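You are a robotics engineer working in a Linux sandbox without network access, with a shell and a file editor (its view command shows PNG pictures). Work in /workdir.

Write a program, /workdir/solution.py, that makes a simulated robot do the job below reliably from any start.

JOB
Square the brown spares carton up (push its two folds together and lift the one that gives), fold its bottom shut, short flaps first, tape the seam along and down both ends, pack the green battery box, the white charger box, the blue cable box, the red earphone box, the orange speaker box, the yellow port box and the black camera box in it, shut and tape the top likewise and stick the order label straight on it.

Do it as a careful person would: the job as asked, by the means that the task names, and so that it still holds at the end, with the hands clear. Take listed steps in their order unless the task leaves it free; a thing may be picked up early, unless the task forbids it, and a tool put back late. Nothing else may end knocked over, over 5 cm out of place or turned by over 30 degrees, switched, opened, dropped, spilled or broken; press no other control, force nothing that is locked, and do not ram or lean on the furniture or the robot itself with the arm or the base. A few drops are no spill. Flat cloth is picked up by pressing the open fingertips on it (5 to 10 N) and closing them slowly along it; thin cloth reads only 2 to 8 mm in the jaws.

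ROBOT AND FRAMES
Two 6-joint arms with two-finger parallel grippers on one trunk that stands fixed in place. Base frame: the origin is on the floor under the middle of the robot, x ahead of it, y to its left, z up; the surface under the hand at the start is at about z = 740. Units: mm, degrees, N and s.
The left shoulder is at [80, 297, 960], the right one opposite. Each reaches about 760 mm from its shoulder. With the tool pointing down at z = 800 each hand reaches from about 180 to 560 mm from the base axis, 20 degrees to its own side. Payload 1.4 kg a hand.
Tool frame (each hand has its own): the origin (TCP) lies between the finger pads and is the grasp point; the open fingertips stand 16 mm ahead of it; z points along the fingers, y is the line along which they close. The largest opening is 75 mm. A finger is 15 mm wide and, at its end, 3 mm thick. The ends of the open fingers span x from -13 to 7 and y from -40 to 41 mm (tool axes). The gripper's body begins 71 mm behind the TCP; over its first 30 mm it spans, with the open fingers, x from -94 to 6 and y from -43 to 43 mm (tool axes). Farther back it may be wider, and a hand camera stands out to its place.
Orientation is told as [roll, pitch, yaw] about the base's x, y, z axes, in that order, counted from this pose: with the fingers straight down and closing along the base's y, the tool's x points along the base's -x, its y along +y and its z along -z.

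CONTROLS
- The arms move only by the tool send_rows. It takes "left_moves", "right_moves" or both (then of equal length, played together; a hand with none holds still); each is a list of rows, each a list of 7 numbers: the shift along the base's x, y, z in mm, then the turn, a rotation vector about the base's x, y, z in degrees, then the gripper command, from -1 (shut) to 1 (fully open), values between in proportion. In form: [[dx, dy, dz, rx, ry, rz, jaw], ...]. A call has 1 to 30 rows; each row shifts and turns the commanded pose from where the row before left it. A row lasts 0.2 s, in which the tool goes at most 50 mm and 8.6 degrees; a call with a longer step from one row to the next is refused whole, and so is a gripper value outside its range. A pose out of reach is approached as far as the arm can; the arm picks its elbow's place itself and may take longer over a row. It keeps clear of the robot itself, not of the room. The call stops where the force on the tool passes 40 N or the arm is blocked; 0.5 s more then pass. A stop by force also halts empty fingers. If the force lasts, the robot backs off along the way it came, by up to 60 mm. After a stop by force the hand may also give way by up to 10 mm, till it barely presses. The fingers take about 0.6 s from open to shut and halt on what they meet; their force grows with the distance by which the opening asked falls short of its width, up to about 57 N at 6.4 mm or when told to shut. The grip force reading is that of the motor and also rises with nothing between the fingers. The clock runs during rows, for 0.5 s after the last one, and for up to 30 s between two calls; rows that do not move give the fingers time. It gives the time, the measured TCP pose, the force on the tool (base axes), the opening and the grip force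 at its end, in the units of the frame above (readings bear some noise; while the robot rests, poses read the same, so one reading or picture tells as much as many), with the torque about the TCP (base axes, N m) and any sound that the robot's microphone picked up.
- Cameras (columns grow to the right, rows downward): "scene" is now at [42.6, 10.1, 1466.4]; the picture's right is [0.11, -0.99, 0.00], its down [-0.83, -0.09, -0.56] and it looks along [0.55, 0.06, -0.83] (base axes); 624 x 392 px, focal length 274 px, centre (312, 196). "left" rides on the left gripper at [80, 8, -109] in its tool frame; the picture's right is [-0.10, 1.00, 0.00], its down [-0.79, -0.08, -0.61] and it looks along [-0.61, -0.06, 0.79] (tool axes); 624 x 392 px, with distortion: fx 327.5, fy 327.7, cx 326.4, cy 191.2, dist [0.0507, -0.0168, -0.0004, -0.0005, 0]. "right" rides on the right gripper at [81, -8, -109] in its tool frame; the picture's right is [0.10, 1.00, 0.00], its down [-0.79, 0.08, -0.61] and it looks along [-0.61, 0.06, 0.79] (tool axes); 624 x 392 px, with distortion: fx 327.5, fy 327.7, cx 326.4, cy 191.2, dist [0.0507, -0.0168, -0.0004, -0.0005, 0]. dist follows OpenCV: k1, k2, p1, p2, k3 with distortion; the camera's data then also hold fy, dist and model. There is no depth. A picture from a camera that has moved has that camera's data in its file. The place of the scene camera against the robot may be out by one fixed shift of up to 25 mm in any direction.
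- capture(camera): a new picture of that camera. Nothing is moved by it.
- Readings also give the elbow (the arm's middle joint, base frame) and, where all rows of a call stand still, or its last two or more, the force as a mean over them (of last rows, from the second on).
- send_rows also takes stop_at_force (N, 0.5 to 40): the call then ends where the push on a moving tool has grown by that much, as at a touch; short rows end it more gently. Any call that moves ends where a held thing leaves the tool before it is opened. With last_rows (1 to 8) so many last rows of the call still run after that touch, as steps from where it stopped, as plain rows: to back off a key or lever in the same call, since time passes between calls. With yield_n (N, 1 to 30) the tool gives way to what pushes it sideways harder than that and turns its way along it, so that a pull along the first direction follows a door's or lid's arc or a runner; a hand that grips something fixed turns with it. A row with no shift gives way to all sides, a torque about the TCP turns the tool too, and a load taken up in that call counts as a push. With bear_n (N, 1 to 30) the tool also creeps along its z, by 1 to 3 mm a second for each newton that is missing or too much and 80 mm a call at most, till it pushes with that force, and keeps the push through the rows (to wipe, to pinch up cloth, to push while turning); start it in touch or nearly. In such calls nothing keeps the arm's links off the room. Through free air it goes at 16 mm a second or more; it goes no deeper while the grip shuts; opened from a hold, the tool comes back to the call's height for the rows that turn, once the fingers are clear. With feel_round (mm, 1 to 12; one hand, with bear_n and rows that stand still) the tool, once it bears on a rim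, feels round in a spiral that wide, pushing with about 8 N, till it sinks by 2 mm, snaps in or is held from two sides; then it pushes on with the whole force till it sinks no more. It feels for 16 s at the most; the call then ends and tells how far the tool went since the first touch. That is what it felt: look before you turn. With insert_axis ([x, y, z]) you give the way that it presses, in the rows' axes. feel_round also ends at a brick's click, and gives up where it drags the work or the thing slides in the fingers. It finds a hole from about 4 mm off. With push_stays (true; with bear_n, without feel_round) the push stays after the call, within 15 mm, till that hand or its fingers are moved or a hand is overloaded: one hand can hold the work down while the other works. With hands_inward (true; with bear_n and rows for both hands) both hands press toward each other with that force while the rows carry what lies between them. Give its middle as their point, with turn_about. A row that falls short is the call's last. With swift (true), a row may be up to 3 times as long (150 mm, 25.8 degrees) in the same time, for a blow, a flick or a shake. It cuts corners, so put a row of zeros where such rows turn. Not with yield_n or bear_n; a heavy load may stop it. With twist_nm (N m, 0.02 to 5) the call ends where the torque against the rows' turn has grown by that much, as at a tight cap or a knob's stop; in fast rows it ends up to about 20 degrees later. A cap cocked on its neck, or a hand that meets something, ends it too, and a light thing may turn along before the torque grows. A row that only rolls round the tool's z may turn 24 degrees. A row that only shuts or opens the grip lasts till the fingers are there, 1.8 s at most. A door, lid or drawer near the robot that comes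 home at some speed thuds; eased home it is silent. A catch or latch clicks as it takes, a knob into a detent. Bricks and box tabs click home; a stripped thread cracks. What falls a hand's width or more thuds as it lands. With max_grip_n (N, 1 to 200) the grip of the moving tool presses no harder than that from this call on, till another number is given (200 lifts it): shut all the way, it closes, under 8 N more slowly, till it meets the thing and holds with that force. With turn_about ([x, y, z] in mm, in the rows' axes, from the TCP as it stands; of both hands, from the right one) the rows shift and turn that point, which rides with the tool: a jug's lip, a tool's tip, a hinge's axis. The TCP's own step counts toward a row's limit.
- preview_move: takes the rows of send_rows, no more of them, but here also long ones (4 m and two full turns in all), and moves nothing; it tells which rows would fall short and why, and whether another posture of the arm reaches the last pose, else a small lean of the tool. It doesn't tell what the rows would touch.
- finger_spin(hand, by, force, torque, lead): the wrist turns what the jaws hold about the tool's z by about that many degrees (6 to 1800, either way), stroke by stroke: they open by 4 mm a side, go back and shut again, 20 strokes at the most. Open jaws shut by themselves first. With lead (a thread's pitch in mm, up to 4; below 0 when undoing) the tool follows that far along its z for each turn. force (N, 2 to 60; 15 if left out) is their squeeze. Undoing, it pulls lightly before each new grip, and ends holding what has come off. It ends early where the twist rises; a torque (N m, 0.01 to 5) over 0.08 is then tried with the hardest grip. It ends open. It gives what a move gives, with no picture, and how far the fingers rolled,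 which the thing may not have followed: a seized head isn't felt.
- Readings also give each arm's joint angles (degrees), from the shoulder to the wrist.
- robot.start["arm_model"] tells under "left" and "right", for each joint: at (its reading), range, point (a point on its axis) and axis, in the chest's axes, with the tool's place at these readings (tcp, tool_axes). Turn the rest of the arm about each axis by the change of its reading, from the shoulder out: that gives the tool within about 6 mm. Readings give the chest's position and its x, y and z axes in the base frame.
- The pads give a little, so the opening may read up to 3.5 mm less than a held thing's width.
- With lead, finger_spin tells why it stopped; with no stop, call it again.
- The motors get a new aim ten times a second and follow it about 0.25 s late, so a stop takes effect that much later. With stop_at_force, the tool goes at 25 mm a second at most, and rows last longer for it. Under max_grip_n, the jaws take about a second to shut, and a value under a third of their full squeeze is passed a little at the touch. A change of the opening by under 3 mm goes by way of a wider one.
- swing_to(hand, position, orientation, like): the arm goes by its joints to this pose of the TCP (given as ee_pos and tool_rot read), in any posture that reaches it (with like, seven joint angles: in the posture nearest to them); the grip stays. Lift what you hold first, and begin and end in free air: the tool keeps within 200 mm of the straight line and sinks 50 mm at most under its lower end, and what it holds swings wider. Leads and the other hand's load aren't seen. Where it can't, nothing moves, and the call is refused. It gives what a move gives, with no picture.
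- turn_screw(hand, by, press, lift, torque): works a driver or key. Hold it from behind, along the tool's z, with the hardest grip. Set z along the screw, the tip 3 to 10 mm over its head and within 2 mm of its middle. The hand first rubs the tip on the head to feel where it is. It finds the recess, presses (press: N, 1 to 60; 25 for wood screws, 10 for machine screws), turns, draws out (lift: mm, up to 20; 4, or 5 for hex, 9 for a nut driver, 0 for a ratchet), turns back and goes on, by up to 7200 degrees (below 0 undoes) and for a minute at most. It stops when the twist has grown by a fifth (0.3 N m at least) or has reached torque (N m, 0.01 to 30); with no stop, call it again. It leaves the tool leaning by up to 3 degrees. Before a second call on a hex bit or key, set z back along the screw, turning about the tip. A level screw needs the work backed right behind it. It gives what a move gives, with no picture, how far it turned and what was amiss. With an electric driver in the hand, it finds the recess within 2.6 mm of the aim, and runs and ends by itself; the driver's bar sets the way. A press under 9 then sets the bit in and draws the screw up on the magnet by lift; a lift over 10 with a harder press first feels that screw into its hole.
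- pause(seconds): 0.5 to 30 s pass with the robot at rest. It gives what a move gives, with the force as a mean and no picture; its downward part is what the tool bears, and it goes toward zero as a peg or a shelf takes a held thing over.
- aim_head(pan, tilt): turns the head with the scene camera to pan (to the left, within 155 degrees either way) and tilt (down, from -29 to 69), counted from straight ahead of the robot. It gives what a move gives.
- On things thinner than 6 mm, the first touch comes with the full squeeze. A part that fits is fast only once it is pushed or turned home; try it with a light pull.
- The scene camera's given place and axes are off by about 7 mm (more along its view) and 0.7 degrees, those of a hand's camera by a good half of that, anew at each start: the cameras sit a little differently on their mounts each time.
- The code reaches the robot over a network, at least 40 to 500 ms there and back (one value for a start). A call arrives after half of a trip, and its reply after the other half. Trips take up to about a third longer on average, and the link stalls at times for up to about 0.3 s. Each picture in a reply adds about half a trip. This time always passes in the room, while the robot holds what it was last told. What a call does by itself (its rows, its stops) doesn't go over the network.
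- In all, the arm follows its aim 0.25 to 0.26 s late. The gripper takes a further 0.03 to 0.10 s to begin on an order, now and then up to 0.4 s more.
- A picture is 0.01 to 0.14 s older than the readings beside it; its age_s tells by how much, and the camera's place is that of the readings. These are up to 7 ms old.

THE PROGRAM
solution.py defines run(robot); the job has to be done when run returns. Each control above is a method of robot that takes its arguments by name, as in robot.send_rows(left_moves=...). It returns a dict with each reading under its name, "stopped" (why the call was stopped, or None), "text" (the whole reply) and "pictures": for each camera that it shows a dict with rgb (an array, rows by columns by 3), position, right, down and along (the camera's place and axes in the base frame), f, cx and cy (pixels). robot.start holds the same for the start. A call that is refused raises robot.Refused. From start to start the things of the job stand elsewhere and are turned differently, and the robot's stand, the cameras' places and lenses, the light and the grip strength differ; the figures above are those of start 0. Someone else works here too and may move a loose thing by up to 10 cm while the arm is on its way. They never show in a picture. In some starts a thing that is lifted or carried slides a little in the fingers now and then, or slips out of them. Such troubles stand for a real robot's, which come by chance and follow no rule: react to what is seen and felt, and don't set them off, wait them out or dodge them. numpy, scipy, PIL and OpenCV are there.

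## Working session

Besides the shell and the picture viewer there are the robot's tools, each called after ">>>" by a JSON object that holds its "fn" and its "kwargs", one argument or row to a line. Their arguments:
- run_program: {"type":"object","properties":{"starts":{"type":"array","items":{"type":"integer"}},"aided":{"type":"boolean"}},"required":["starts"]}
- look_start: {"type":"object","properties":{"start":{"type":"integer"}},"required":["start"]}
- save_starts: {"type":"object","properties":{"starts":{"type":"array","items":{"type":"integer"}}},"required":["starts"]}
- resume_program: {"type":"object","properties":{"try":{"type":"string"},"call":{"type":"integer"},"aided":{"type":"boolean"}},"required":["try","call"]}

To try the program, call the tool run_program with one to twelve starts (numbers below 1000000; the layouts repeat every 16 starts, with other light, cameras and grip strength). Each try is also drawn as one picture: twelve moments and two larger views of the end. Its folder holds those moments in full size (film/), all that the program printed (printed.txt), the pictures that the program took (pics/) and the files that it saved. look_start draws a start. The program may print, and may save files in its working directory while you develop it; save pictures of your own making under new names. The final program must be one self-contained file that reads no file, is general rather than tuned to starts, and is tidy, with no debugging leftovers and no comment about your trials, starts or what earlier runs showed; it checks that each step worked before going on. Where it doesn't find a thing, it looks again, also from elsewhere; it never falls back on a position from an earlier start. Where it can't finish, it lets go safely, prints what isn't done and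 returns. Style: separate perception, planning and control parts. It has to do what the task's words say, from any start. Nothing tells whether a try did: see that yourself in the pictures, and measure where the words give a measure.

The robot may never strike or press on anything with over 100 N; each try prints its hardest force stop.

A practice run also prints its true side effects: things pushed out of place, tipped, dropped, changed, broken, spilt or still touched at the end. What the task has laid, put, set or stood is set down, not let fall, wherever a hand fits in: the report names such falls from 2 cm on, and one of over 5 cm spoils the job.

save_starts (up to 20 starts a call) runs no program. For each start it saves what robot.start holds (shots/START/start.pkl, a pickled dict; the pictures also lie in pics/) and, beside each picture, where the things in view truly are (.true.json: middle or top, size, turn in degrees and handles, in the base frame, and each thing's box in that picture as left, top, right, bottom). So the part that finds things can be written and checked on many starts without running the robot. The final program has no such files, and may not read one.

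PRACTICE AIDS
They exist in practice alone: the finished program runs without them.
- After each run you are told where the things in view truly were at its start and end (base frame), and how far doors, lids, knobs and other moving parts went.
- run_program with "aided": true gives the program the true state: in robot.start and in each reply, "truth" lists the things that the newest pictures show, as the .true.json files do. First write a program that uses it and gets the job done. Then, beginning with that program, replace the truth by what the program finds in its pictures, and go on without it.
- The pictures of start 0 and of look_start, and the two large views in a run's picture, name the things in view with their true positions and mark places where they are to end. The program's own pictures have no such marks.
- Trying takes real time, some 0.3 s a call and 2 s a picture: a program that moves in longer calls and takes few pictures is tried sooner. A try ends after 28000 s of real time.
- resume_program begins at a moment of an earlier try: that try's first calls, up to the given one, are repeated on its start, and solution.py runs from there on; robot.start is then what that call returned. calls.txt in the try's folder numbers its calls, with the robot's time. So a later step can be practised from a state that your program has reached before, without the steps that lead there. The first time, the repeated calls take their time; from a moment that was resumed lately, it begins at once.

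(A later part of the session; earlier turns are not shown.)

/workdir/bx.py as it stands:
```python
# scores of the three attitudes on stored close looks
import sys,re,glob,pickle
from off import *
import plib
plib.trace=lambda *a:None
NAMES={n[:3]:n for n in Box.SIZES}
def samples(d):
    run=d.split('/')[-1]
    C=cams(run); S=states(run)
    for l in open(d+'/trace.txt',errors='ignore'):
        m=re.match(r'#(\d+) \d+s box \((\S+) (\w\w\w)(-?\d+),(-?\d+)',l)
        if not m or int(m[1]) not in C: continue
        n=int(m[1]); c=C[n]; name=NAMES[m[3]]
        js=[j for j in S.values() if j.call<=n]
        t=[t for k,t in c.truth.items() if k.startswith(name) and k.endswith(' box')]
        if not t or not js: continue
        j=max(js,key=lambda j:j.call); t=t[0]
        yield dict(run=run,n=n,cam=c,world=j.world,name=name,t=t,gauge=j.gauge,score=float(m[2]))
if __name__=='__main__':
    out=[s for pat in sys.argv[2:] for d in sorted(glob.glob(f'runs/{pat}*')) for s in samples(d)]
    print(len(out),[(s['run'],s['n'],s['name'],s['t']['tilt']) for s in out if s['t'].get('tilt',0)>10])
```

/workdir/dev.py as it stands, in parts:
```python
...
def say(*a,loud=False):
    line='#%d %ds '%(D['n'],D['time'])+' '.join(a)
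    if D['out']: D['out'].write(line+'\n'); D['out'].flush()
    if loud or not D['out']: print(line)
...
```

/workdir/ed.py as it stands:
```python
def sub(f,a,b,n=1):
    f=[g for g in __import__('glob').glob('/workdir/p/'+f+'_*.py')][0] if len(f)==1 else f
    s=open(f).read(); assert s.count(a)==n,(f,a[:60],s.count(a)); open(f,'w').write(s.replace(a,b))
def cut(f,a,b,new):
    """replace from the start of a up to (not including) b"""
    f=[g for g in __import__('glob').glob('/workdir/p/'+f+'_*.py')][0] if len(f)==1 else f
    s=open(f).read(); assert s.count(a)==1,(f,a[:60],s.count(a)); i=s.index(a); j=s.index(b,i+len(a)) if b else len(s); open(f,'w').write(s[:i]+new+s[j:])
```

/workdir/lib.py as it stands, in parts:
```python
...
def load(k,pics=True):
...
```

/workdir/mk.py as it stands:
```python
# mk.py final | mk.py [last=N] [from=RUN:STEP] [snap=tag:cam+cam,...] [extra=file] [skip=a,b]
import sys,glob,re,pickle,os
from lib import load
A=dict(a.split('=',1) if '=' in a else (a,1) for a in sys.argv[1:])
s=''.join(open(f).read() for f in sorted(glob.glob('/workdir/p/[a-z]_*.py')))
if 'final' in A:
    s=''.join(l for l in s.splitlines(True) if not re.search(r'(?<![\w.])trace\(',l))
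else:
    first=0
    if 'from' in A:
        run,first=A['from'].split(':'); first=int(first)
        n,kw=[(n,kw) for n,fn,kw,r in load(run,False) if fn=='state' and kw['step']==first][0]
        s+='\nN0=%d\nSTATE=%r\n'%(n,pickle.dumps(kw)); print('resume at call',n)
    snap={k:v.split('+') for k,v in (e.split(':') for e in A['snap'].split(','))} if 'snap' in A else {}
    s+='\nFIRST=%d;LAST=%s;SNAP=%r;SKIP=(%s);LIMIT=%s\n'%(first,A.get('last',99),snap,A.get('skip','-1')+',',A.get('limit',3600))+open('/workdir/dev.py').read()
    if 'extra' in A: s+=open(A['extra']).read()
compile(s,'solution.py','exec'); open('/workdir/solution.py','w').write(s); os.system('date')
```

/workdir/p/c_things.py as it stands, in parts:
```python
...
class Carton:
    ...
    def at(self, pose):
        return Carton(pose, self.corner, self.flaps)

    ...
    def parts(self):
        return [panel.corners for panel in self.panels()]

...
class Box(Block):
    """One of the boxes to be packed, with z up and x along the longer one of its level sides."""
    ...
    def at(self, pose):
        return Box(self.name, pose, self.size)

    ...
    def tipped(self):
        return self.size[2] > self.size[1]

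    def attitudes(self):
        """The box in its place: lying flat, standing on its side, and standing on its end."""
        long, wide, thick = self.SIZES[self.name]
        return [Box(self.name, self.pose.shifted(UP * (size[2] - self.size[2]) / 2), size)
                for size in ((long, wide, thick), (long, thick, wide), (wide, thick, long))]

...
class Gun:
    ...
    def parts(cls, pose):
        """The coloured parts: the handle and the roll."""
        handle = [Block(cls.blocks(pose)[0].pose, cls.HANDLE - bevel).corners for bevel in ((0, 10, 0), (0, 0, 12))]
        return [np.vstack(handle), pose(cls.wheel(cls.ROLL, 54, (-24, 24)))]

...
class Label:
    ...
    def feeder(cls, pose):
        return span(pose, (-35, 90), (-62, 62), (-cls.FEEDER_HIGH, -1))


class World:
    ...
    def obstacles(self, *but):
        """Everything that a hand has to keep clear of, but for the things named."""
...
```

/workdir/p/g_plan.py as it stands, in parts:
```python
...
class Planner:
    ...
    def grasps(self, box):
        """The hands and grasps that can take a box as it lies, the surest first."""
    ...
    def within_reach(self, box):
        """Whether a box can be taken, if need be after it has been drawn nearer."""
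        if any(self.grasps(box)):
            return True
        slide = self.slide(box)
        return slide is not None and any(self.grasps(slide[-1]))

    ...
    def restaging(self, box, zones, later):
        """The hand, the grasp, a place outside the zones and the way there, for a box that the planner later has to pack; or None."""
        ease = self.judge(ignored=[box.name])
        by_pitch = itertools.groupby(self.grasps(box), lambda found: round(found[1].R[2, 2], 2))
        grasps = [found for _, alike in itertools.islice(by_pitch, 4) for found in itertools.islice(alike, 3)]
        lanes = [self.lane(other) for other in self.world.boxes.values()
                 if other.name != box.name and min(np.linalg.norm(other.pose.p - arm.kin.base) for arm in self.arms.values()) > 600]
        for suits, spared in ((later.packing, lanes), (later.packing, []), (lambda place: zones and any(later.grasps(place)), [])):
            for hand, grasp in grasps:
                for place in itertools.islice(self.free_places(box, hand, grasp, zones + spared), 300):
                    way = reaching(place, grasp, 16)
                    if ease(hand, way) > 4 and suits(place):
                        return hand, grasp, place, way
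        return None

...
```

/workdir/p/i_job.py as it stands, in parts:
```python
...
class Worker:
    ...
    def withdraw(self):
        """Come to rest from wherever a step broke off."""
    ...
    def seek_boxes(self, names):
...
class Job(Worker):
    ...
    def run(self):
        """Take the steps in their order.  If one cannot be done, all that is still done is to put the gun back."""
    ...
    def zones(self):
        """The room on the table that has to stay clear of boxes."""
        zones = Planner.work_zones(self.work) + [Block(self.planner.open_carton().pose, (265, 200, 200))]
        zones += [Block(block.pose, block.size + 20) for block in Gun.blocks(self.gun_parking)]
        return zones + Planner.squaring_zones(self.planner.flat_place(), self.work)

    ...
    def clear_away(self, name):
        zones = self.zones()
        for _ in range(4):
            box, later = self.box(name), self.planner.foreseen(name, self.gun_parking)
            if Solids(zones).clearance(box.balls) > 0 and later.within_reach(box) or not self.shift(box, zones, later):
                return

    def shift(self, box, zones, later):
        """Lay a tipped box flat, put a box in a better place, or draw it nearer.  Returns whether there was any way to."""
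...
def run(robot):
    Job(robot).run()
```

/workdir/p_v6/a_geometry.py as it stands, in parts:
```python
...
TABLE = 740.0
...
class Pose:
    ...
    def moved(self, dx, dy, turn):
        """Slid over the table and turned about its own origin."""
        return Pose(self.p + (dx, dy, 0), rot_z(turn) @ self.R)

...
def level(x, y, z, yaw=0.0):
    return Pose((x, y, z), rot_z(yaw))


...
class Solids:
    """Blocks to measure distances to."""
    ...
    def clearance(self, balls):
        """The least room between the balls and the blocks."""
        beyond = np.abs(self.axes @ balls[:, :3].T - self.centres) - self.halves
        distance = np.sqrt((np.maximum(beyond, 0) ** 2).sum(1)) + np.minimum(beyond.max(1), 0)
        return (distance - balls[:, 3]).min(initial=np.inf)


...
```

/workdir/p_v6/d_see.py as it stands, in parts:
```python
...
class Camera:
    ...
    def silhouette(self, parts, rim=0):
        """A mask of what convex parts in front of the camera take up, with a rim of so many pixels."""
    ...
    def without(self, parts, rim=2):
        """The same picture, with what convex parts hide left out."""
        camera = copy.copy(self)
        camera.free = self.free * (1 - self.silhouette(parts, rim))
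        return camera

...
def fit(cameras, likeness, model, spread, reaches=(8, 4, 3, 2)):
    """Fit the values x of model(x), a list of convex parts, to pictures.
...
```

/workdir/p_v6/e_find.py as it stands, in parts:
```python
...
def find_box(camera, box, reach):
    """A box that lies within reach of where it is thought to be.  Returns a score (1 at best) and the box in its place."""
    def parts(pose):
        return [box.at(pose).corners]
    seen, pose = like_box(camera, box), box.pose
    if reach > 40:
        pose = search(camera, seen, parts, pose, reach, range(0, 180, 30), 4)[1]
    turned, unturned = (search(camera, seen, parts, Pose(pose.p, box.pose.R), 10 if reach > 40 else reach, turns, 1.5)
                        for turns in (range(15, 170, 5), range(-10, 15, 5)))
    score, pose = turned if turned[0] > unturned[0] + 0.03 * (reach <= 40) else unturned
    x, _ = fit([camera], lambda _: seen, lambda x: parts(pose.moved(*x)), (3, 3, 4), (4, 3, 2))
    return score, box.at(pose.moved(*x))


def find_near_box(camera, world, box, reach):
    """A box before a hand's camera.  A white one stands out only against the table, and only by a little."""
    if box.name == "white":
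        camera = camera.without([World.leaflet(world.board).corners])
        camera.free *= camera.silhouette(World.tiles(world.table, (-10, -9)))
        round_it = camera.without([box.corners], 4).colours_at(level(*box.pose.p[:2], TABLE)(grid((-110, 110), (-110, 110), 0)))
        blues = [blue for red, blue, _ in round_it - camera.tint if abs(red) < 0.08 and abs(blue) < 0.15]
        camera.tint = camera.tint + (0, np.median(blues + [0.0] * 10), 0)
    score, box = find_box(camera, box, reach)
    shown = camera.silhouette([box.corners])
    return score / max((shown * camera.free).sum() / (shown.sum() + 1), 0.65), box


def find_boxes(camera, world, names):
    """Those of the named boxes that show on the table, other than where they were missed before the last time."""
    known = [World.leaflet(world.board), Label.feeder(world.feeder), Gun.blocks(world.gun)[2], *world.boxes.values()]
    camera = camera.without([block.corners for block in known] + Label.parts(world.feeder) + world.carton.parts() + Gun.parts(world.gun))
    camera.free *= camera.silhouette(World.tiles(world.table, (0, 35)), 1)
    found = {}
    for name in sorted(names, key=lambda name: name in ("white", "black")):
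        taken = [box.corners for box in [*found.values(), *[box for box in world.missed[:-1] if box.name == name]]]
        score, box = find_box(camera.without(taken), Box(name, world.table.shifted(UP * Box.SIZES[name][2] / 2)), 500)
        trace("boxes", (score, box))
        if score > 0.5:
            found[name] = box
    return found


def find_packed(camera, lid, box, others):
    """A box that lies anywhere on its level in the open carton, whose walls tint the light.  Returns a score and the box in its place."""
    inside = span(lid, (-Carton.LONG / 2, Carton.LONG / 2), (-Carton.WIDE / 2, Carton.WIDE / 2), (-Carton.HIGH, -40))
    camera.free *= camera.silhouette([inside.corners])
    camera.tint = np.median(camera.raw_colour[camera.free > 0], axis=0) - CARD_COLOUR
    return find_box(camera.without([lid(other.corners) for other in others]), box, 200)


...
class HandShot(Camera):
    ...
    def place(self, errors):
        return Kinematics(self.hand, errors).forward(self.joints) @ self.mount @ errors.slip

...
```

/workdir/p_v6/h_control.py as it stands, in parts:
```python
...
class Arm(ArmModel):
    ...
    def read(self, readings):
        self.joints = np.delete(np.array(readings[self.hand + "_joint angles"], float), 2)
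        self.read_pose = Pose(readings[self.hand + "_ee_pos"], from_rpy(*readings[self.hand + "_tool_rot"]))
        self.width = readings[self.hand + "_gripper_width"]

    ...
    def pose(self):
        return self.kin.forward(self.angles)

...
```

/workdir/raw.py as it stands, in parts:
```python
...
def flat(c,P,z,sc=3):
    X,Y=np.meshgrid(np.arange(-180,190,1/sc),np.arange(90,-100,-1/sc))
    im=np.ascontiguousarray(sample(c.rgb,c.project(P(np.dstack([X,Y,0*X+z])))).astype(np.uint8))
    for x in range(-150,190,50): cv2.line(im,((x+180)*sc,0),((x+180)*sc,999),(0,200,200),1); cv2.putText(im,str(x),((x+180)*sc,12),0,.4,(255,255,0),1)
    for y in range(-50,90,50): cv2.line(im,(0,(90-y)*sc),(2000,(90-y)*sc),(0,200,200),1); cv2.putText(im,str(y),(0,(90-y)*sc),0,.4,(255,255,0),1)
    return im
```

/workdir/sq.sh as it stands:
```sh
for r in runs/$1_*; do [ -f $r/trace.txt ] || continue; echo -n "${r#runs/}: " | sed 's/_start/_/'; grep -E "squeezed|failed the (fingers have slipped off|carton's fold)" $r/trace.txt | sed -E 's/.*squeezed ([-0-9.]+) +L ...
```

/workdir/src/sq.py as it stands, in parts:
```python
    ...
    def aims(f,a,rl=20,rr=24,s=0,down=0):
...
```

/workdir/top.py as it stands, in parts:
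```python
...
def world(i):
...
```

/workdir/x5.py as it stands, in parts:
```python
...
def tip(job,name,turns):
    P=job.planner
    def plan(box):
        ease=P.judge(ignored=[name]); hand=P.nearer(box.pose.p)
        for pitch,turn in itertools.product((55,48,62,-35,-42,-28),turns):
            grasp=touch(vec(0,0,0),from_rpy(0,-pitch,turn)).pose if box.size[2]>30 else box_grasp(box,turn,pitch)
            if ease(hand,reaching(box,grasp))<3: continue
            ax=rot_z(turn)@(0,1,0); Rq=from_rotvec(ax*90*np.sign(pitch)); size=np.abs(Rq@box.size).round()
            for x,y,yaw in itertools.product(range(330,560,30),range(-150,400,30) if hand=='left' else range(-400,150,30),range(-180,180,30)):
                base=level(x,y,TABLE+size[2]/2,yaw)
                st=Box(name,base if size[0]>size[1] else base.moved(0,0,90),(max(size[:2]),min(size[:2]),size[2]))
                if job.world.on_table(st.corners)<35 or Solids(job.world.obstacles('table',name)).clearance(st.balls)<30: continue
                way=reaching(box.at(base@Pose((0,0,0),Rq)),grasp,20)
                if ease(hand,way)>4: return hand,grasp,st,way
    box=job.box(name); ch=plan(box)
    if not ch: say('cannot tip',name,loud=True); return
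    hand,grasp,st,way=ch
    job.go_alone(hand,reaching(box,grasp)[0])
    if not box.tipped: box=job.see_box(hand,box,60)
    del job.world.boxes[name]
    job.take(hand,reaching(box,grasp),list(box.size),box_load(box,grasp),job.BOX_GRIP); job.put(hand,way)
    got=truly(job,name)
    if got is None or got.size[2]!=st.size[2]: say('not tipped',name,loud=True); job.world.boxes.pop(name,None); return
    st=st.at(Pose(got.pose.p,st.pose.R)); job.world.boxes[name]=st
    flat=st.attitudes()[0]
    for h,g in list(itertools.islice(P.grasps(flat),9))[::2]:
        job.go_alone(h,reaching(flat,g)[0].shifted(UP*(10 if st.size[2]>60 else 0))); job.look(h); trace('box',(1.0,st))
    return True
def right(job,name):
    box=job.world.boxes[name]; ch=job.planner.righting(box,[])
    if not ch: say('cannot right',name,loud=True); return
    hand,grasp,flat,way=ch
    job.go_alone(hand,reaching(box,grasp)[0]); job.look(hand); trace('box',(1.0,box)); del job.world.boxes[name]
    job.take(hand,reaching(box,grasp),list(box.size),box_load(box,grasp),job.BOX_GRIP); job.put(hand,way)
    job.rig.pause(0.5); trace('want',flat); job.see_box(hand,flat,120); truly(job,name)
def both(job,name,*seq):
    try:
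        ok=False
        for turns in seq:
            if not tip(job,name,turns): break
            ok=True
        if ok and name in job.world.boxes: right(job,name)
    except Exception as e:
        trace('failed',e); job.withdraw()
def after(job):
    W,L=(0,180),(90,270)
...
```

>>> {"fn": "run_program", "kwargs": {
  "starts": [5,6,11,12],
  "aided": true
}}

```text
start 5: the program ran to its end; ended at 387 s after 204 calls; force stops 0; side effects: none; picture: runs/093_start5/film.png
truly, at the start (base frame, mm): brown spares carton middle [387.0, 41.0, 742.0], turned -94.0 degrees; green battery box middle [399.0, 232.0, 749.0], turned -110.0 degrees; brown spares carton inside top [343.0, 44.0, 828.0], turned -94.0 degrees; white charger box middle [295.0, 263.0, 757.0], turned -118.0 degrees; blue cable box middle [578.0, 71.0, 752.0], turned -40.0 degrees; red earphone box middle [258.0, 353.0, 754.0], turned -9.0 degrees; orange speaker box middle [505.0, 296.0, 753.0], turned 159.0 degrees; yellow port box middle [297.0, -343.0, 750.0], turned -65.0 degrees; black camera box middle [492.0, 211.0, 751.0], turned 162.0 degrees; order label middle [642.0, -343.0, 815.0], turned -136.0 degrees; brown spares carton back bottom flap middle [281.0, -122.0, 752.0], turned to 0.0 degrees (shut 90.0, open 0.0); brown spares carton back wall middle [374.0, -129.0, 752.0], turned to 178.0 degrees (shut 90.0, open 0.0); brown spares carton left wall middle [390.0, 76.0, 749.0], turned to 2.0 degrees (shut 90.0, open 0.0); brown spares carton left bottom flap middle [300.0, 83.0, 749.0], turned to 0.0 degrees (shut 90.0, open 0.0); brown spares carton back top flap middle [468.0, -136.0, 752.0], turned to 0.0 degrees (shut 90.0, open 0.0); brown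 spares carton front bottom flap middle [294.0, 48.0, 742.0], turned to 0.0 degrees (shut 90.0, open 0.0)
truly, at the end (base frame, mm): brown spares carton middle [395.0, 39.0, 742.0], turned -96.0 degrees; green battery box middle [334.0, 259.0, 749.0], turned 175.0 degrees; brown spares carton inside top [351.0, 44.0, 828.0], turned -96.0 degrees; white charger box middle [405.0, 328.0, 757.0], turned 65.0 degrees; blue cable box middle [578.0, 71.0, 752.0], turned -40.0 degrees; red earphone box middle [562.0, 352.0, 754.0], turned 82.0 degrees; orange speaker box middle [505.0, 296.0, 753.0], turned 159.0 degrees; yellow port box middle [297.0, -343.0, 750.0], turned -65.0 degrees; black camera box middle [529.0, 190.0, 751.0], turned -127.0 degrees; order label middle [642.0, -343.0, 815.0], turned -136.0 degrees; red tape gun middle [399.0, -358.0, 769.0], turned 5.0 degrees; brown spares carton right bottom flap middle [284.0, -155.0, 745.0], turned to -0.0 degrees (shut 90.0, open 0.0); brown spares carton back bottom flap middle [284.0, -119.0, 752.0], turned to 0.0 degrees (shut 90.0, open 0.0); brown spares carton back wall middle [377.0, -130.0, 752.0], turned to 178.0 degrees (shut 90.0, open 0.0); brown spares carton left bottom flap middle [310.0, 84.0, 749.0], turned to 0.0 degrees (shut 90.0, open 0.0); brown spares carton left wall middle [399.0, 74.0, 749.0], turned to 2.0 degrees (shut 90.0, open 0.0)
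truly, parts that move: brown spares carton back bottom flap turns from 90 (shut) to 0 (open) degrees: 0 at the start, 0 to 0 on the way, 0 at the end; brown spares carton back wall turns from 90 (shut) to 0 (open) degrees: 178 at the start, 178 to 178 on the way, 178 at the end; brown spares carton left wall turns from 90 (shut) to 0 (open) degrees: 2 at the start, 2 to 2 on the way, 2 at the end; brown spares carton left bottom flap turns from 90 (shut) to 0 (open) degrees: 0 at the start, 0 to 0 on the way, 0 at the end; brown spares carton back top flap turns from 90 (shut) to 0 (open) degrees: 0 at the start, 0 to 0 on the way, 0 at the end; brown spares carton front bottom flap turns from 90 (shut) to 0 (open) degrees: 0 at the start, 0 to 0 on the way, 0 at the end; brown spares carton left top flap turns from 90 (shut) to 0 (open) degrees: 0 at the start, 0 to 0.4 on the way, 0.4 at the end; brown spares carton front top flap turns from 90 (shut) to 0 (open) degrees: 0 at the start, 0 to 0 on the way, -0 at the end
#34 66s cannot tip blue
#162 315s cannot tip orange
#187 358s cannot tip green
#204 387s cannot tip yellow
#204 387s end real 275 cpu 12

start 6: the program ran to its end; ended at 210 s after 103 calls; force stops 0; side effects: none; picture: runs/093_start6/film.png
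truly, at the start (base frame, mm): brown spares carton middle [395.0, 74.0, 742.0], turned -92.0 degrees; green battery box middle [420.0, 323.0, 749.0], turned 61.0 degrees; brown spares carton inside top [351.0, 76.0, 828.0], turned -92.0 degrees; white charger box middle [292.0, 290.0, 757.0], turned -71.0 degrees; blue cable box middle [575.0, 249.0, 752.0], turned 171.0 degrees; red earphone box middle [258.0, 402.0, 754.0], turned -28.0 degrees; orange speaker box middle [539.0, 353.0, 753.0], turned -30.0 degrees; yellow port box middle [265.0, -277.0, 750.0], turned -89.0 degrees; black camera box middle [398.0, 413.0, 751.0], turned 1.0 degrees; order label middle [645.0, -331.0, 815.0], turned -124.0 degrees; brown spares carton back bottom flap middle [295.0, -92.0, 752.0], turned to 0.0 degrees (shut 90.0, open 0.0); brown spares carton front bottom flap middle [301.0, 78.0, 742.0], turned to 0.0 degrees (shut 90.0, open 0.0); brown spares carton back wall middle [388.0, -96.0, 752.0], turned to 178.0 degrees (shut 90.0, open 0.0); brown spares carton left bottom flap middle [307.0, 113.0, 749.0], turned to 0.0 degrees (shut 90.0, open 0.0); brown spares carton left wall middle [397.0, 109.0, 749.0], turned to 2.0 degrees (shut 90.0, open 0.0); brown spares carton back top flap middle [482.0, -99.0, 752.0], turned to 0.0 degrees (shut 90.0, open 0.0)
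truly, at the end (base frame, mm): 
truly, parts that move: brown spares carton back bottom flap turns from 90 (shut) to 0 (open) degrees: 0 at the start, 0 to 0 on the way, 0 at the end; brown spares carton front bottom flap turns from 90 (shut) to 0 (open) degrees: 0 at the start, 0 to 0 on the way, 0 at the end; brown spares carton back wall turns from 90 (shut) to 0 (open) degrees: 178 at the start, 178 to 178 on the way, 178 at the end; brown spares carton left bottom flap turns from 90 (shut) to 0 (open) degrees: 0 at the start, 0 to 0 on the way, 0 at the end; brown spares carton left wall turns from 90 (shut) to 0 (open) degrees: 2 at the start, 2 to 2 on the way, 2 at the end; brown spares carton back top flap turns from 90 (shut) to 0 (open) degrees: 0 at the start, 0 to 0 on the way, 0 at the end; brown spares carton left top flap turns from 90 (shut) to 0 (open) degrees: 0 at the start, 0 to 0 on the way, 0 at the end; brown spares carton front top flap turns from 90 (shut) to 0 (open) degrees: 0 at the start, 0 to 0 on the way, 0 at the end
#34 66s cannot tip blue
#34 66s cannot tip white
#103 210s cannot tip green
#103 210s cannot tip yellow
#103 210s end real 149 cpu 7

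start 11: the program ran to its end; ended at 333 s after 145 calls; force stops 0; side effects: none; picture: runs/093_start11/film.png
truly, at the start (base frame, mm): brown spares carton middle [443.0, 59.0, 742.0], turned -92.0 degrees; green battery box middle [350.0, 286.0, 749.0], turned 46.0 degrees; brown spares carton inside top [399.0, 61.0, 828.0], turned -92.0 degrees; white charger box middle [427.0, 401.0, 757.0], turned -130.0 degrees; blue cable box middle [513.0, 240.0, 752.0], turned 85.0 degrees; red earphone box middle [248.0, 265.0, 754.0], turned -9.0 degrees; orange speaker box middle [539.0, 401.0, 753.0], turned 68.0 degrees; yellow port box middle [291.0, -266.0, 750.0], turned -83.0 degrees; black camera box middle [322.0, 396.0, 751.0], turned -93.0 degrees; order label middle [659.0, -309.0, 815.0], turned -127.0 degrees; brown spares carton back bottom flap middle [343.0, -107.0, 752.0], turned to 0.0 degrees (shut 90.0, open 0.0); brown spares carton front bottom flap middle [349.0, 62.0, 742.0], turned to 0.0 degrees (shut 90.0, open 0.0); brown spares carton left bottom flap middle [355.0, 97.0, 749.0], turned to 0.0 degrees (shut 90.0, open 0.0); brown spares carton back wall middle [437.0, -111.0, 752.0], turned to 178.0 degrees (shut 90.0, open 0.0); brown spares carton left wall middle [444.0, 94.0, 749.0], turned to 2.0 degrees (shut 90.0, open 0.0); brown spares carton back top flap middle [531.0, -114.0, 752.0], turned to 0.0 degrees (shut 90.0, open 0.0)
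truly, at the end (base frame, mm): 
truly, parts that move: brown spares carton back bottom flap turns from 90 (shut) to 0 (open) degrees: 0 at the start, 0 to 0 on the way, 0 at the end; brown spares carton front bottom flap turns from 90 (shut) to 0 (open) degrees: 0 at the start, 0 to 0 on the way, 0 at the end; brown spares carton left bottom flap turns from 90 (shut) to 0 (open) degrees: 0 at the start, 0 to 0 on the way, 0 at the end; brown spares carton back wall turns from 90 (shut) to 0 (open) degrees: 178 at the start, 178 to 178 on the way, 178 at the end; brown spares carton left wall turns from 90 (shut) to 0 (open) degrees: 2 at the start, 2 to 2 on the way, 2 at the end; brown spares carton back top flap turns from 90 (shut) to 0 (open) degrees: 0 at the start, 0 to 0 on the way, 0 at the end; brown spares carton left top flap turns from 90 (shut) to 0 (open) degrees: 0 at the start, 0 to 0 on the way, 0 at the end; brown spares carton front top flap turns from 90 (shut) to 0 (open) degrees: 0 at the start, 0 to 0 on the way, 0 at the end
#34 75s cannot tip blue
#36 85s failed CRASH ntinue
       ~~~~~^^^^^^^^^^^^^^^^^^^^^^^^^^^
  File "solution.py", line 3153, in trace
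    if i>LAST: raise Enough()
               ^^^^^^^^^^^^^^
<run_path>.Enough

During handling of the above exception, another exception occurred:

Traceback (most recent call last):
  File "solution.py", line 3225, in both
    if not tip(job,name,turns): break
           ~~~^^^^^^^^^^^^^^^^
  File "solution.py", line 3205, in tip
    del job.world.boxes[name]
        ~~~~~~~~~~~~~~~^^^^^^
KeyError: 'white'

#130 297s cannot tip orange
#145 332s not tipped green
#145 332s cannot tip yellow
#145 332s end real 231 cpu 8

start 12: the program ran to its end; ended at 388 s after 194 calls; force stops 0; side effects: none; picture: runs/093_start12/film.png
truly, at the start (base frame, mm): brown spares carton middle [411.0, -13.0, 742.0], turned -88.0 degrees; green battery box middle [467.0, 193.0, 749.0], turned -117.0 degrees; brown spares carton inside top [367.0, -15.0, 828.0], turned -88.0 degrees; white charger box middle [581.0, 145.0, 757.0], turned 12.0 degrees; blue cable box middle [591.0, 327.0, 752.0], turned -174.0 degrees; red earphone box middle [292.0, 251.0, 754.0], turned -63.0 degrees; orange speaker box middle [272.0, 159.0, 753.0], turned -174.0 degrees; yellow port box middle [288.0, -342.0, 750.0], turned -72.0 degrees; black camera box middle [381.0, 210.0, 751.0], turned -159.0 degrees; order label middle [641.0, -430.0, 815.0], turned -135.0 degrees; brown spares carton back bottom flap middle [324.0, -186.0, 752.0], turned to 0.0 degrees (shut 90.0, open 0.0); brown spares carton front bottom flap middle [318.0, -16.0, 742.0], turned to 0.0 degrees (shut 90.0, open 0.0); brown spares carton back wall middle [418.0, -183.0, 752.0], turned to 178.0 degrees (shut 90.0, open 0.0); brown spares carton left bottom flap middle [320.0, 19.0, 749.0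], turned to 0.0 degrees (shut 90.0, open 0.0); brown spares carton left wall middle [410.0, 22.0, 749.0], turned to 2.0 degrees (shut 90.0, open 0.0); brown spares carton left top flap middle [500.0, 26.0, 749.0], turned to 0.0 degrees (shut 90.0, open 0.0)
truly, at the end (base frame, mm): 
truly, parts that move: brown spares carton back bottom flap turns from 90 (shut) to 0 (open) degrees: 0 at the start, 0 to 0 on the way, 0 at the end; brown spares carton front bottom flap turns from 90 (shut) to 0 (open) degrees: 0 at the start, 0 to 0 on the way, 0 at the end; brown spares carton back wall turns from 90 (shut) to 0 (open) degrees: 178 at the start, 178 to 178 on the way, 178 at the end; brown spares carton left bottom flap turns from 90 (shut) to 0 (open) degrees: 0 at the start, 0 to 0 on the way, 0 at the end; brown spares carton left wall turns from 90 (shut) to 0 (open) degrees: 2 at the start, 2 to 2 on the way, 2 at the end; brown spares carton left top flap turns from 90 (shut) to 0 (open) degrees: 0 at the start, 0 to 0 on the way, 0 at the end; brown spares carton back top flap turns from 90 (shut) to 0 (open) degrees: 0 at the start, 0 to 0 on the way, 0 at the end; brown spares carton front top flap turns from 90 (shut) to 0 (open) degrees: 0 at the start, 0 to 0 on the way, 0 at the end
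#34 70s cannot tip blue
#90 184s cannot tip black
#194 387s cannot tip yellow
#194 387s end real 265 cpu 8
```

```bash
cd /workdir && cp final_v3.py solution.py; for s in 5 6 11 12; do grep -a "truly\|want\|failed \|!!" runs/093_start$s/trace.txt | sed -E 's/^#[0-9]+ [0-9]+s //; s/\.0//g; s/\(\?\)//' | cut -c1-60 | tr '\n' '|'; echo; done
sed -i "s|run=d.split('/')\[-1\]|run=d.split('/')[-1].replace('start','')|" bx.py
cat >> bx.py <<'E'
    import copy
    for s in out: s['cam'].__dict__.pop('colour',None); s['cam'].__dict__.pop('raw_colour',None) if False else None
    pickle.dump([dict(s,cam=None,rgb=cv2.imencode('.png',np.uint8(s['cam'].rgb))[1],cd={k:v for k,v in s['cam'].__dict__.items() if not(isinstance(v,np.ndarray) and v.size>1000)},free=cv2.imencode('.png',np.uint8(s['cam'].free))[1]) for s in out],open(sys.argv[1],'wb'))
E
grep -n "^class Camera" -A22 p/d_see.py; OMP_NUM_THREADS=1 timeout 550 python3 bx.py bx.pkl 055 070 079 091 093 2>&1 | cut -c1-300
```

```text
truly white [363, 328, 763] -152 90|want whi406,330|truly white [405, 328, 757] 65 0|truly red [536, 361, 769] 1 90|want red559,354|truly red [562, 352, 754] 82 0|truly black [543, 215, 759] 60 90|want bla526,190|truly black [529, 190, 751] -127 180|truly green [332, 218, 776] -179 90|want gre330,264|truly green [334, 259, 749] 175 0|
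failed the left hand has missed its grasp|failed the left hand has missed its grasp|truly orange [333, 384, 762] 125 90|want ora314,415|
failed CRASH ntinue|truly red [425, 327, 769] -61 90|want red410,372|truly red [413, 374, 754] 162 0|truly black [333, 386, 759] -170 90|want bla317,412|
failed the left hand has missed its grasp|truly red [333, 274, 769] -153 90|want red433,292|truly red [441, 298, 754] 110 0|truly orange [331, 272, 768] 28 90|want ora568,216|truly orange [570, 214, 753] 29 180|truly green [334, 272, 776] 27 90|truly green [452, 150, 767] 89 90|want gre463,191|
5:class Camera:
6-    """A picture with its lens and its place (x right, y down, z along the view)."""
7-
8-    def __init__(self, picture):
9-        self.rgb = picture["rgb"].astype(np.float32)
10-        self.K = np.array([[picture["f"], 0, picture["cx"] - 0.5], [0, picture.get("fy", picture["f"]), picture["cy"] - 0.5], [0, 0, 1]])
11-        self.dist = np.array(picture.get("dist", np.zeros(5)), float)
12-        self.pose = Pose(picture["position"], axes_along(picture["along"], picture["right"]))
13-        self.tint = np.zeros(3)
14-        self.free = np.ones(self.rgb.shape[:2], np.float32)
15-
16-    @cached_property
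17-    def raw_colour(self):
18-        r, g, b = np.log(cv2.GaussianBlur(self.rgb, (0, 0), 0.7) + 3).transpose(2, 0, 1)
19-        return np.dstack([r - g, b - g, (r + g + b) / 3])
20-
21-    @property
22-    def colour(self):
23-        """Redness, blueness and brightness of each pixel, as logarithms, counted from the table's."""
24-        return self.raw_colour - self.tint.astype(np.float32)
25-
26-    def ideal(self, points, pose=None):
27-        """Points as a pinhole of focal length one would show them."""
577 [('055_40', 280, 'white', 90), ('055_40', 282, 'white', 90), ('055_40', 284, 'white', 90), ('055_40', 286, 'white', 90), ('055_40', 288, 'white', 90), ('055_40', 290, 'white', 90), ('055_40', 301, 'white', 90), ('055_40', 319, 'white', 90), ('055_40', 321, 'white', 90), ('055_40', 324, 'white', 
```

```bash
cd /workdir && cat > by.py <<'E'
import sys,pickle,time
from off import *
import plib
plib.trace=lambda *a:None
from multiprocessing import Pool
S=pickle.load(open('bx.pkl','rb'))
def cam(s):
    c=object.__new__(Camera); c.__dict__.update(s['cd']); c.rgb=cv2.imdecode(s['rgb'],1).astype(np.float32); c.free=cv2.imdecode(s['free'],0).astype(np.float32); return c
def truth(s):
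    t=s['t']; flat=Box(s['name'],level(*(np.array(t['centre'])+s['gauge'])[:2],TABLE+Box.SIZES[s['name']][2]/2,t['yaw']+90))
    k=0 if t.get('tilt',0)<45 or t['tilt']>135 else 1+int(np.argmin([abs(b.pose.p[2]-t['centre'][2]) for b in flat.attitudes()[1:]]))
    return flat,k
def one(i):
    s=S[i]; flat,k=truth(s); c=cam(s); out=[]; got={}
    fb,ft=plib.find_box,plib.fit
    def fit2(*a): r=ft(*a); got['q']=r[1]; got['cam']=a[0][0]; got['seen']=a[1](0); return r
    plib.fit=fit2
    for b in flat.attitudes():
        sc,box=plib.find_near_box(c,s['world'],b,30 if not b.tipped else 60)
        sil=got['cam'].silhouette([box.corners]); wide=got['cam'].silhouette([box.corners],25); fr=got['cam'].free; seen=got['seen']
        iou=(sil*seen*fr).sum()/((np.maximum(sil,seen*wide)*fr).sum()+1)
        out.append((sc,got['q'],iou,np.linalg.norm((box.pose.p-flat.pose.p)[:2])))
    plib.fit=ft
    return i,k,np.array(out)
if __name__=='__main__':
    t=time.time()
    with Pool(2) as p: R=p.map(one,range(len(S)))
    pickle.dump(R,open('by.pkl','wb')); print(time.time()-t)
    for nm,f in (('score',lambda o:o[:,0]),('q',lambda o:o[:,1]),('iou',lambda o:o[:,2]),('sum',lambda o:o[:,:3].sum(1)),('s+q',lambda o:o[:,:2].sum(1))):
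        d=lambda o:f(o)[1:].max()-f(o)[0]
        fl=sorted(d(o) for i,k,o in R if k==0 and o[:,0].max()>0.4); tp=sorted(d(o) for i,k,o in R if k and o[:,0].max()>0.4)
        print(nm,len(fl),'flat top',' '.join('%.2f'%v for v in fl[-10:]),'med %.2f'%np.median(fl),'| tipped',len(tp),' '.join('%.2f'%v for v in np.percentile(tp,(0,5,10,20,30,50))),'right kind',np.mean([f(o).argmax()==k for i,k,o in R if k]).round(2))
E
OMP_NUM_THREADS=1 timeout 560 python3 by.py
```

```text
49.308889865875244
score 489 flat top 0.01 0.02 0.02 0.03 0.03 0.03 0.03 0.04 0.05 0.06 med -0.23 | tipped 78 -0.04 0.01 0.05 0.10 0.13 0.20 right kind 0.8
q 489 flat top 0.05 0.06 0.06 0.10 0.10 0.12 0.26 0.30 0.31 0.49 med -0.53 | tipped 78 -0.14 0.14 0.22 0.29 0.43 0.52 right kind 0.95
iou 489 flat top 0.03 0.03 0.04 0.04 0.05 0.06 0.06 0.06 0.08 0.11 med -0.21 | tipped 78 -0.01 0.02 0.04 0.09 0.12 0.20 right kind 0.94
sum 489 flat top -0.11 -0.06 -0.06 -0.01 -0.00 0.01 0.15 0.19 0.30 0.32 med -1.02 | tipped 78 -0.15 0.27 0.35 0.52 0.68 0.94 right kind 0.96
s+q 489 flat top -0.13 -0.10 -0.07 -0.03 -0.02 0.01 0.09 0.19 0.19 0.30 med -0.78 | tipped 78 -0.16 0.22 0.27 0.40 0.56 0.76 right kind 0.96
```

```bash
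cd /workdir && cat > bz.py <<'E'
from by import *
R=pickle.load(open('by.pkl','rb')); ims=[]
for i,k,o in R:
    f=o[:,:2].sum(1); d=f[1:].max()-f[0]; s=S[i]
    if o[:,0].max()>0.4 and ((k==0 and d>0) or (k and (d<0.25 or f.argmax()!=k))):
        print(s['run'],s['n'],s['name'],k,'%.2f'%d,' | '.join('%.2f %.2f e%d'%(a,b,e) for a,b,c,e in o)); ims.append(cv2.resize(cv2.imdecode(s['rgb'],1),(312,196))[...,::-1])
ims+=[ims[0]*0]*(-len(ims)%4)
cv2.imwrite('pics/o.png',np.vstack([np.hstack(ims[i:i+4]) for i in range(0,len(ims),4)]))
print('err tipped',np.percentile([o[k,3] for i,k,o in R if k],(50,90,100)))
E
OMP_NUM_THREADS=1 timeout 200 python3 bz.py
```

```text
055_43 343 black 0 0.01 0.76 0.62 e2 | 0.82 0.46 e5 | 0.80 0.58 e9
055_44 309 white 1 0.25 0.86 0.77 e9 | 0.88 1.01 e3 | 0.60 0.20 e9
070_65 317 white 0 0.19 0.66 0.72 e1 | 0.58 0.98 e22 | 0.40 0.67 e44
079_106 359 white 0 0.09 0.88 0.67 e3 | 0.71 0.34 e21 | 0.67 0.98 e38
091_279 351 white 0 0.19 0.75 0.62 e3 | 0.65 0.55 e18 | 0.64 0.92 e35
091_279 364 white 0 0.30 0.86 0.43 e3 | 0.69 0.53 e21 | 0.66 0.92 e38
093_11 109 black 1 0.15 0.76 0.42 e11 | 0.72 0.62 e3 | 0.60 0.15 e6
093_11 111 black 1 0.24 0.66 0.52 e16 | 0.65 0.76 e1 | 0.57 0.36 e14
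093_5 55 white 1 0.15 0.85 0.63 e6 | 0.87 0.76 e1 | 0.64 0.13 e10
093_5 57 white 1 0.23 0.77 0.54 e7 | 0.86 0.68 e1 | 0.61 0.22 e18
093_5 59 white 1 0.14 0.78 0.64 e7 | 0.84 0.72 e1 | 0.58 0.45 e59
093_5 143 black 1 -0.16 0.42 0.40 e21 | 0.41 0.25 e3 | 0.36 0.26 e11
093_5 185 green 2 1.14 0.16 0.05 e32 | 0.82 0.53 e15 | 0.77 0.47 e0
err tipped [ 1.8  3.6 13.4]
```

View /workdir/pics/o.png

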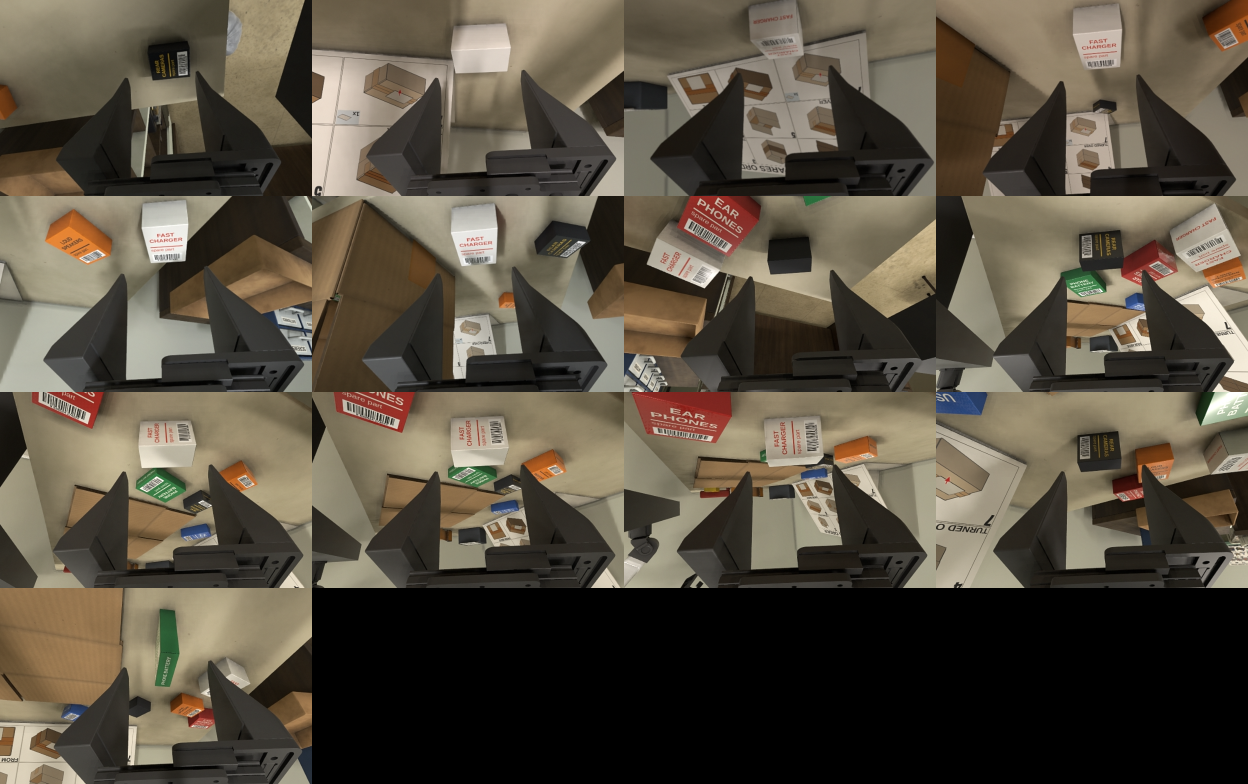

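```bash
cd /workdir && cat > e1.py <<'E'
from ed import *
sub('e','''    """A box that lies within reach of where it is thought to be.  Returns a score (1 at best) and the box in its place."""''',
'''    """A box within reach of where it is thought to be.  Returns a score (1 at best), the box in its place, and how well its outline fits."""''')
sub('e','''    x, _ = fit([camera], lambda _: seen, lambda x: parts(pose.moved(*x)), (3, 3, 4), (4, 3, 2))
    return score, box.at(pose.moved(*x))
''','''    x, outlined = fit([camera], lambda _: seen, lambda x: parts(pose.moved(*x)), (3, 3, 4), (4, 3, 2))
    return score, box.at(pose.moved(*x)), outlined
''')
sub('e','''    """A box before a hand's camera.  A white one stands out only against the table, and only by a little."""''',
'''    """The score and the place of a box before a hand's camera.  It counts as lying flat unless it shows clearly better as tipped.

    A white one stands out only against the table, and only by a little.
    """''')
sub('e','''    score, box = find_box(camera, box, reach)
    shown = camera.silhouette([box.corners])
    return score / max((shown * camera.free).sum() / (shown.sum() + 1), 0.65), box
''','''
    def sought(guess, within):
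        score, found, outlined = find_box(camera, guess, within)
        shown = camera.silhouette([found.corners])
        score /= max((shown * camera.free).sum() / (shown.sum() + 1), 0.65)
        return score + outlined / 3 - 0.06 * found.tipped, score, found
    best = max((sought(guess, max(reach, 60)) for guess in box.attitudes()), key=lambda result: result[0])
    return (sought(box, reach) if best[2].size[2] == box.size[2] else best)[1:]
''')
sub('e','''        score, box = find_box(camera.without(taken),''','''        score, box, _ = find_box(camera.without(taken),''')
sub('e','''for other in others]), box, 200)''','''for other in others]), box, 200)[:2]''')
sub('g','''        for suits, spared in ((later.packing, lanes), (later.packing, []), (lambda place: zones and any(later.grasps(place)), [])):
''','''        aims = [] if box.tipped else [(later.packing, lanes), (later.packing, [])]
        if zones or box.tipped:
            aims.append((lambda place: any(later.grasps(place)), []))
        for suits, spared in aims:
''')
sub('i','''            if Solids(zones).clearance(box.balls) > 0 and later.within_reach(box) or not self.shift(box, zones, later):
''','''            lies_well = not box.tipped and Solids(zones).clearance(box.balls) > 0 and later.within_reach(box)
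            if lies_well or not self.shift(box, zones, later):
''')
E
PYTHONPATH=. python3 e1.py
cat > bw.py <<'E'
from by import *
def two(i):
    s=S[i]; flat,k=truth(s); rs=np.random.RandomState(i)
    sc,b=plib.find_near_box(cam(s),s['world'],flat.at(flat.pose.moved(*rs.normal(0,6,2),rs.normal(0,3))),30)
    return i,k,sc,[a.size[2] for a in flat.attitudes()].index(b.size[2]),np.linalg.norm((b.pose.p-flat.pose.p)[:2])
with Pool(2) as p: R=p.map(two,range(len(S)))
print(len(R),sum(k>0 for _,k,*_ in R),[(S[i]['run'],S[i]['n'],S[i]['name'],k,g,round(sc,2),round(e)) for i,k,sc,g,e in R if k!=g and sc>=0.4])
E
OMP_NUM_THREADS=1 timeout 400 python3 bw.py
python3 - <<'E'
s=open('x5.py').read()
a=s.index('    flat=st.attitudes()[0]')
s=s[:a]+'''    return True
def after(job):
    global FIRST,LAST
    W,L=(0,180),(90,270)
    k=int(abs(job.world.feeder.p[0]))//20%2; done=[]
    for name,seq in (('blue',[W,W]),('white',[L] if k else [W]),('red',[W] if k else [L]),('black',[L] if k else [W]),('orange',[W] if k else [L]),('green',[W,W])):
        try:
            for turns in seq:
                if not tip(job,name,turns): break
                done.append(name)
        except Exception as e:
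            say('tip trouble',str(e)); job.withdraw()
    for name in done: job.world.boxes.pop(name,None)
    say('TIPPED',*done,loud=True); job.seek_boxes(Box.SIZES)
    FIRST,LAST=3,17
    try: job.run()
    except Enough: pass
'''
s=s.replace("Solids(job.world.obstacles('table',name))","Solids(job.world.obstacles('table',name)+job.zones())").replace("clearance(st.balls)<30","clearance(st.balls)<22")
open('x6.py','w').write(s)
E
python3 mk.py last=2 extra=x6.py limit=1800
```

```text
577 79 [('093_11', 109, 'black', 1, 0, np.float32(0.74), 13), ('093_5', 55, 'white', 1, 0, np.float32(0.85), 7), ('093_5', 143, 'black', 1, 0, np.float32(0.42), 21), ('093_5', 185, 'green', 2, 1, np.float32(0.8), 16)]
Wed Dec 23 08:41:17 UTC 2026
```

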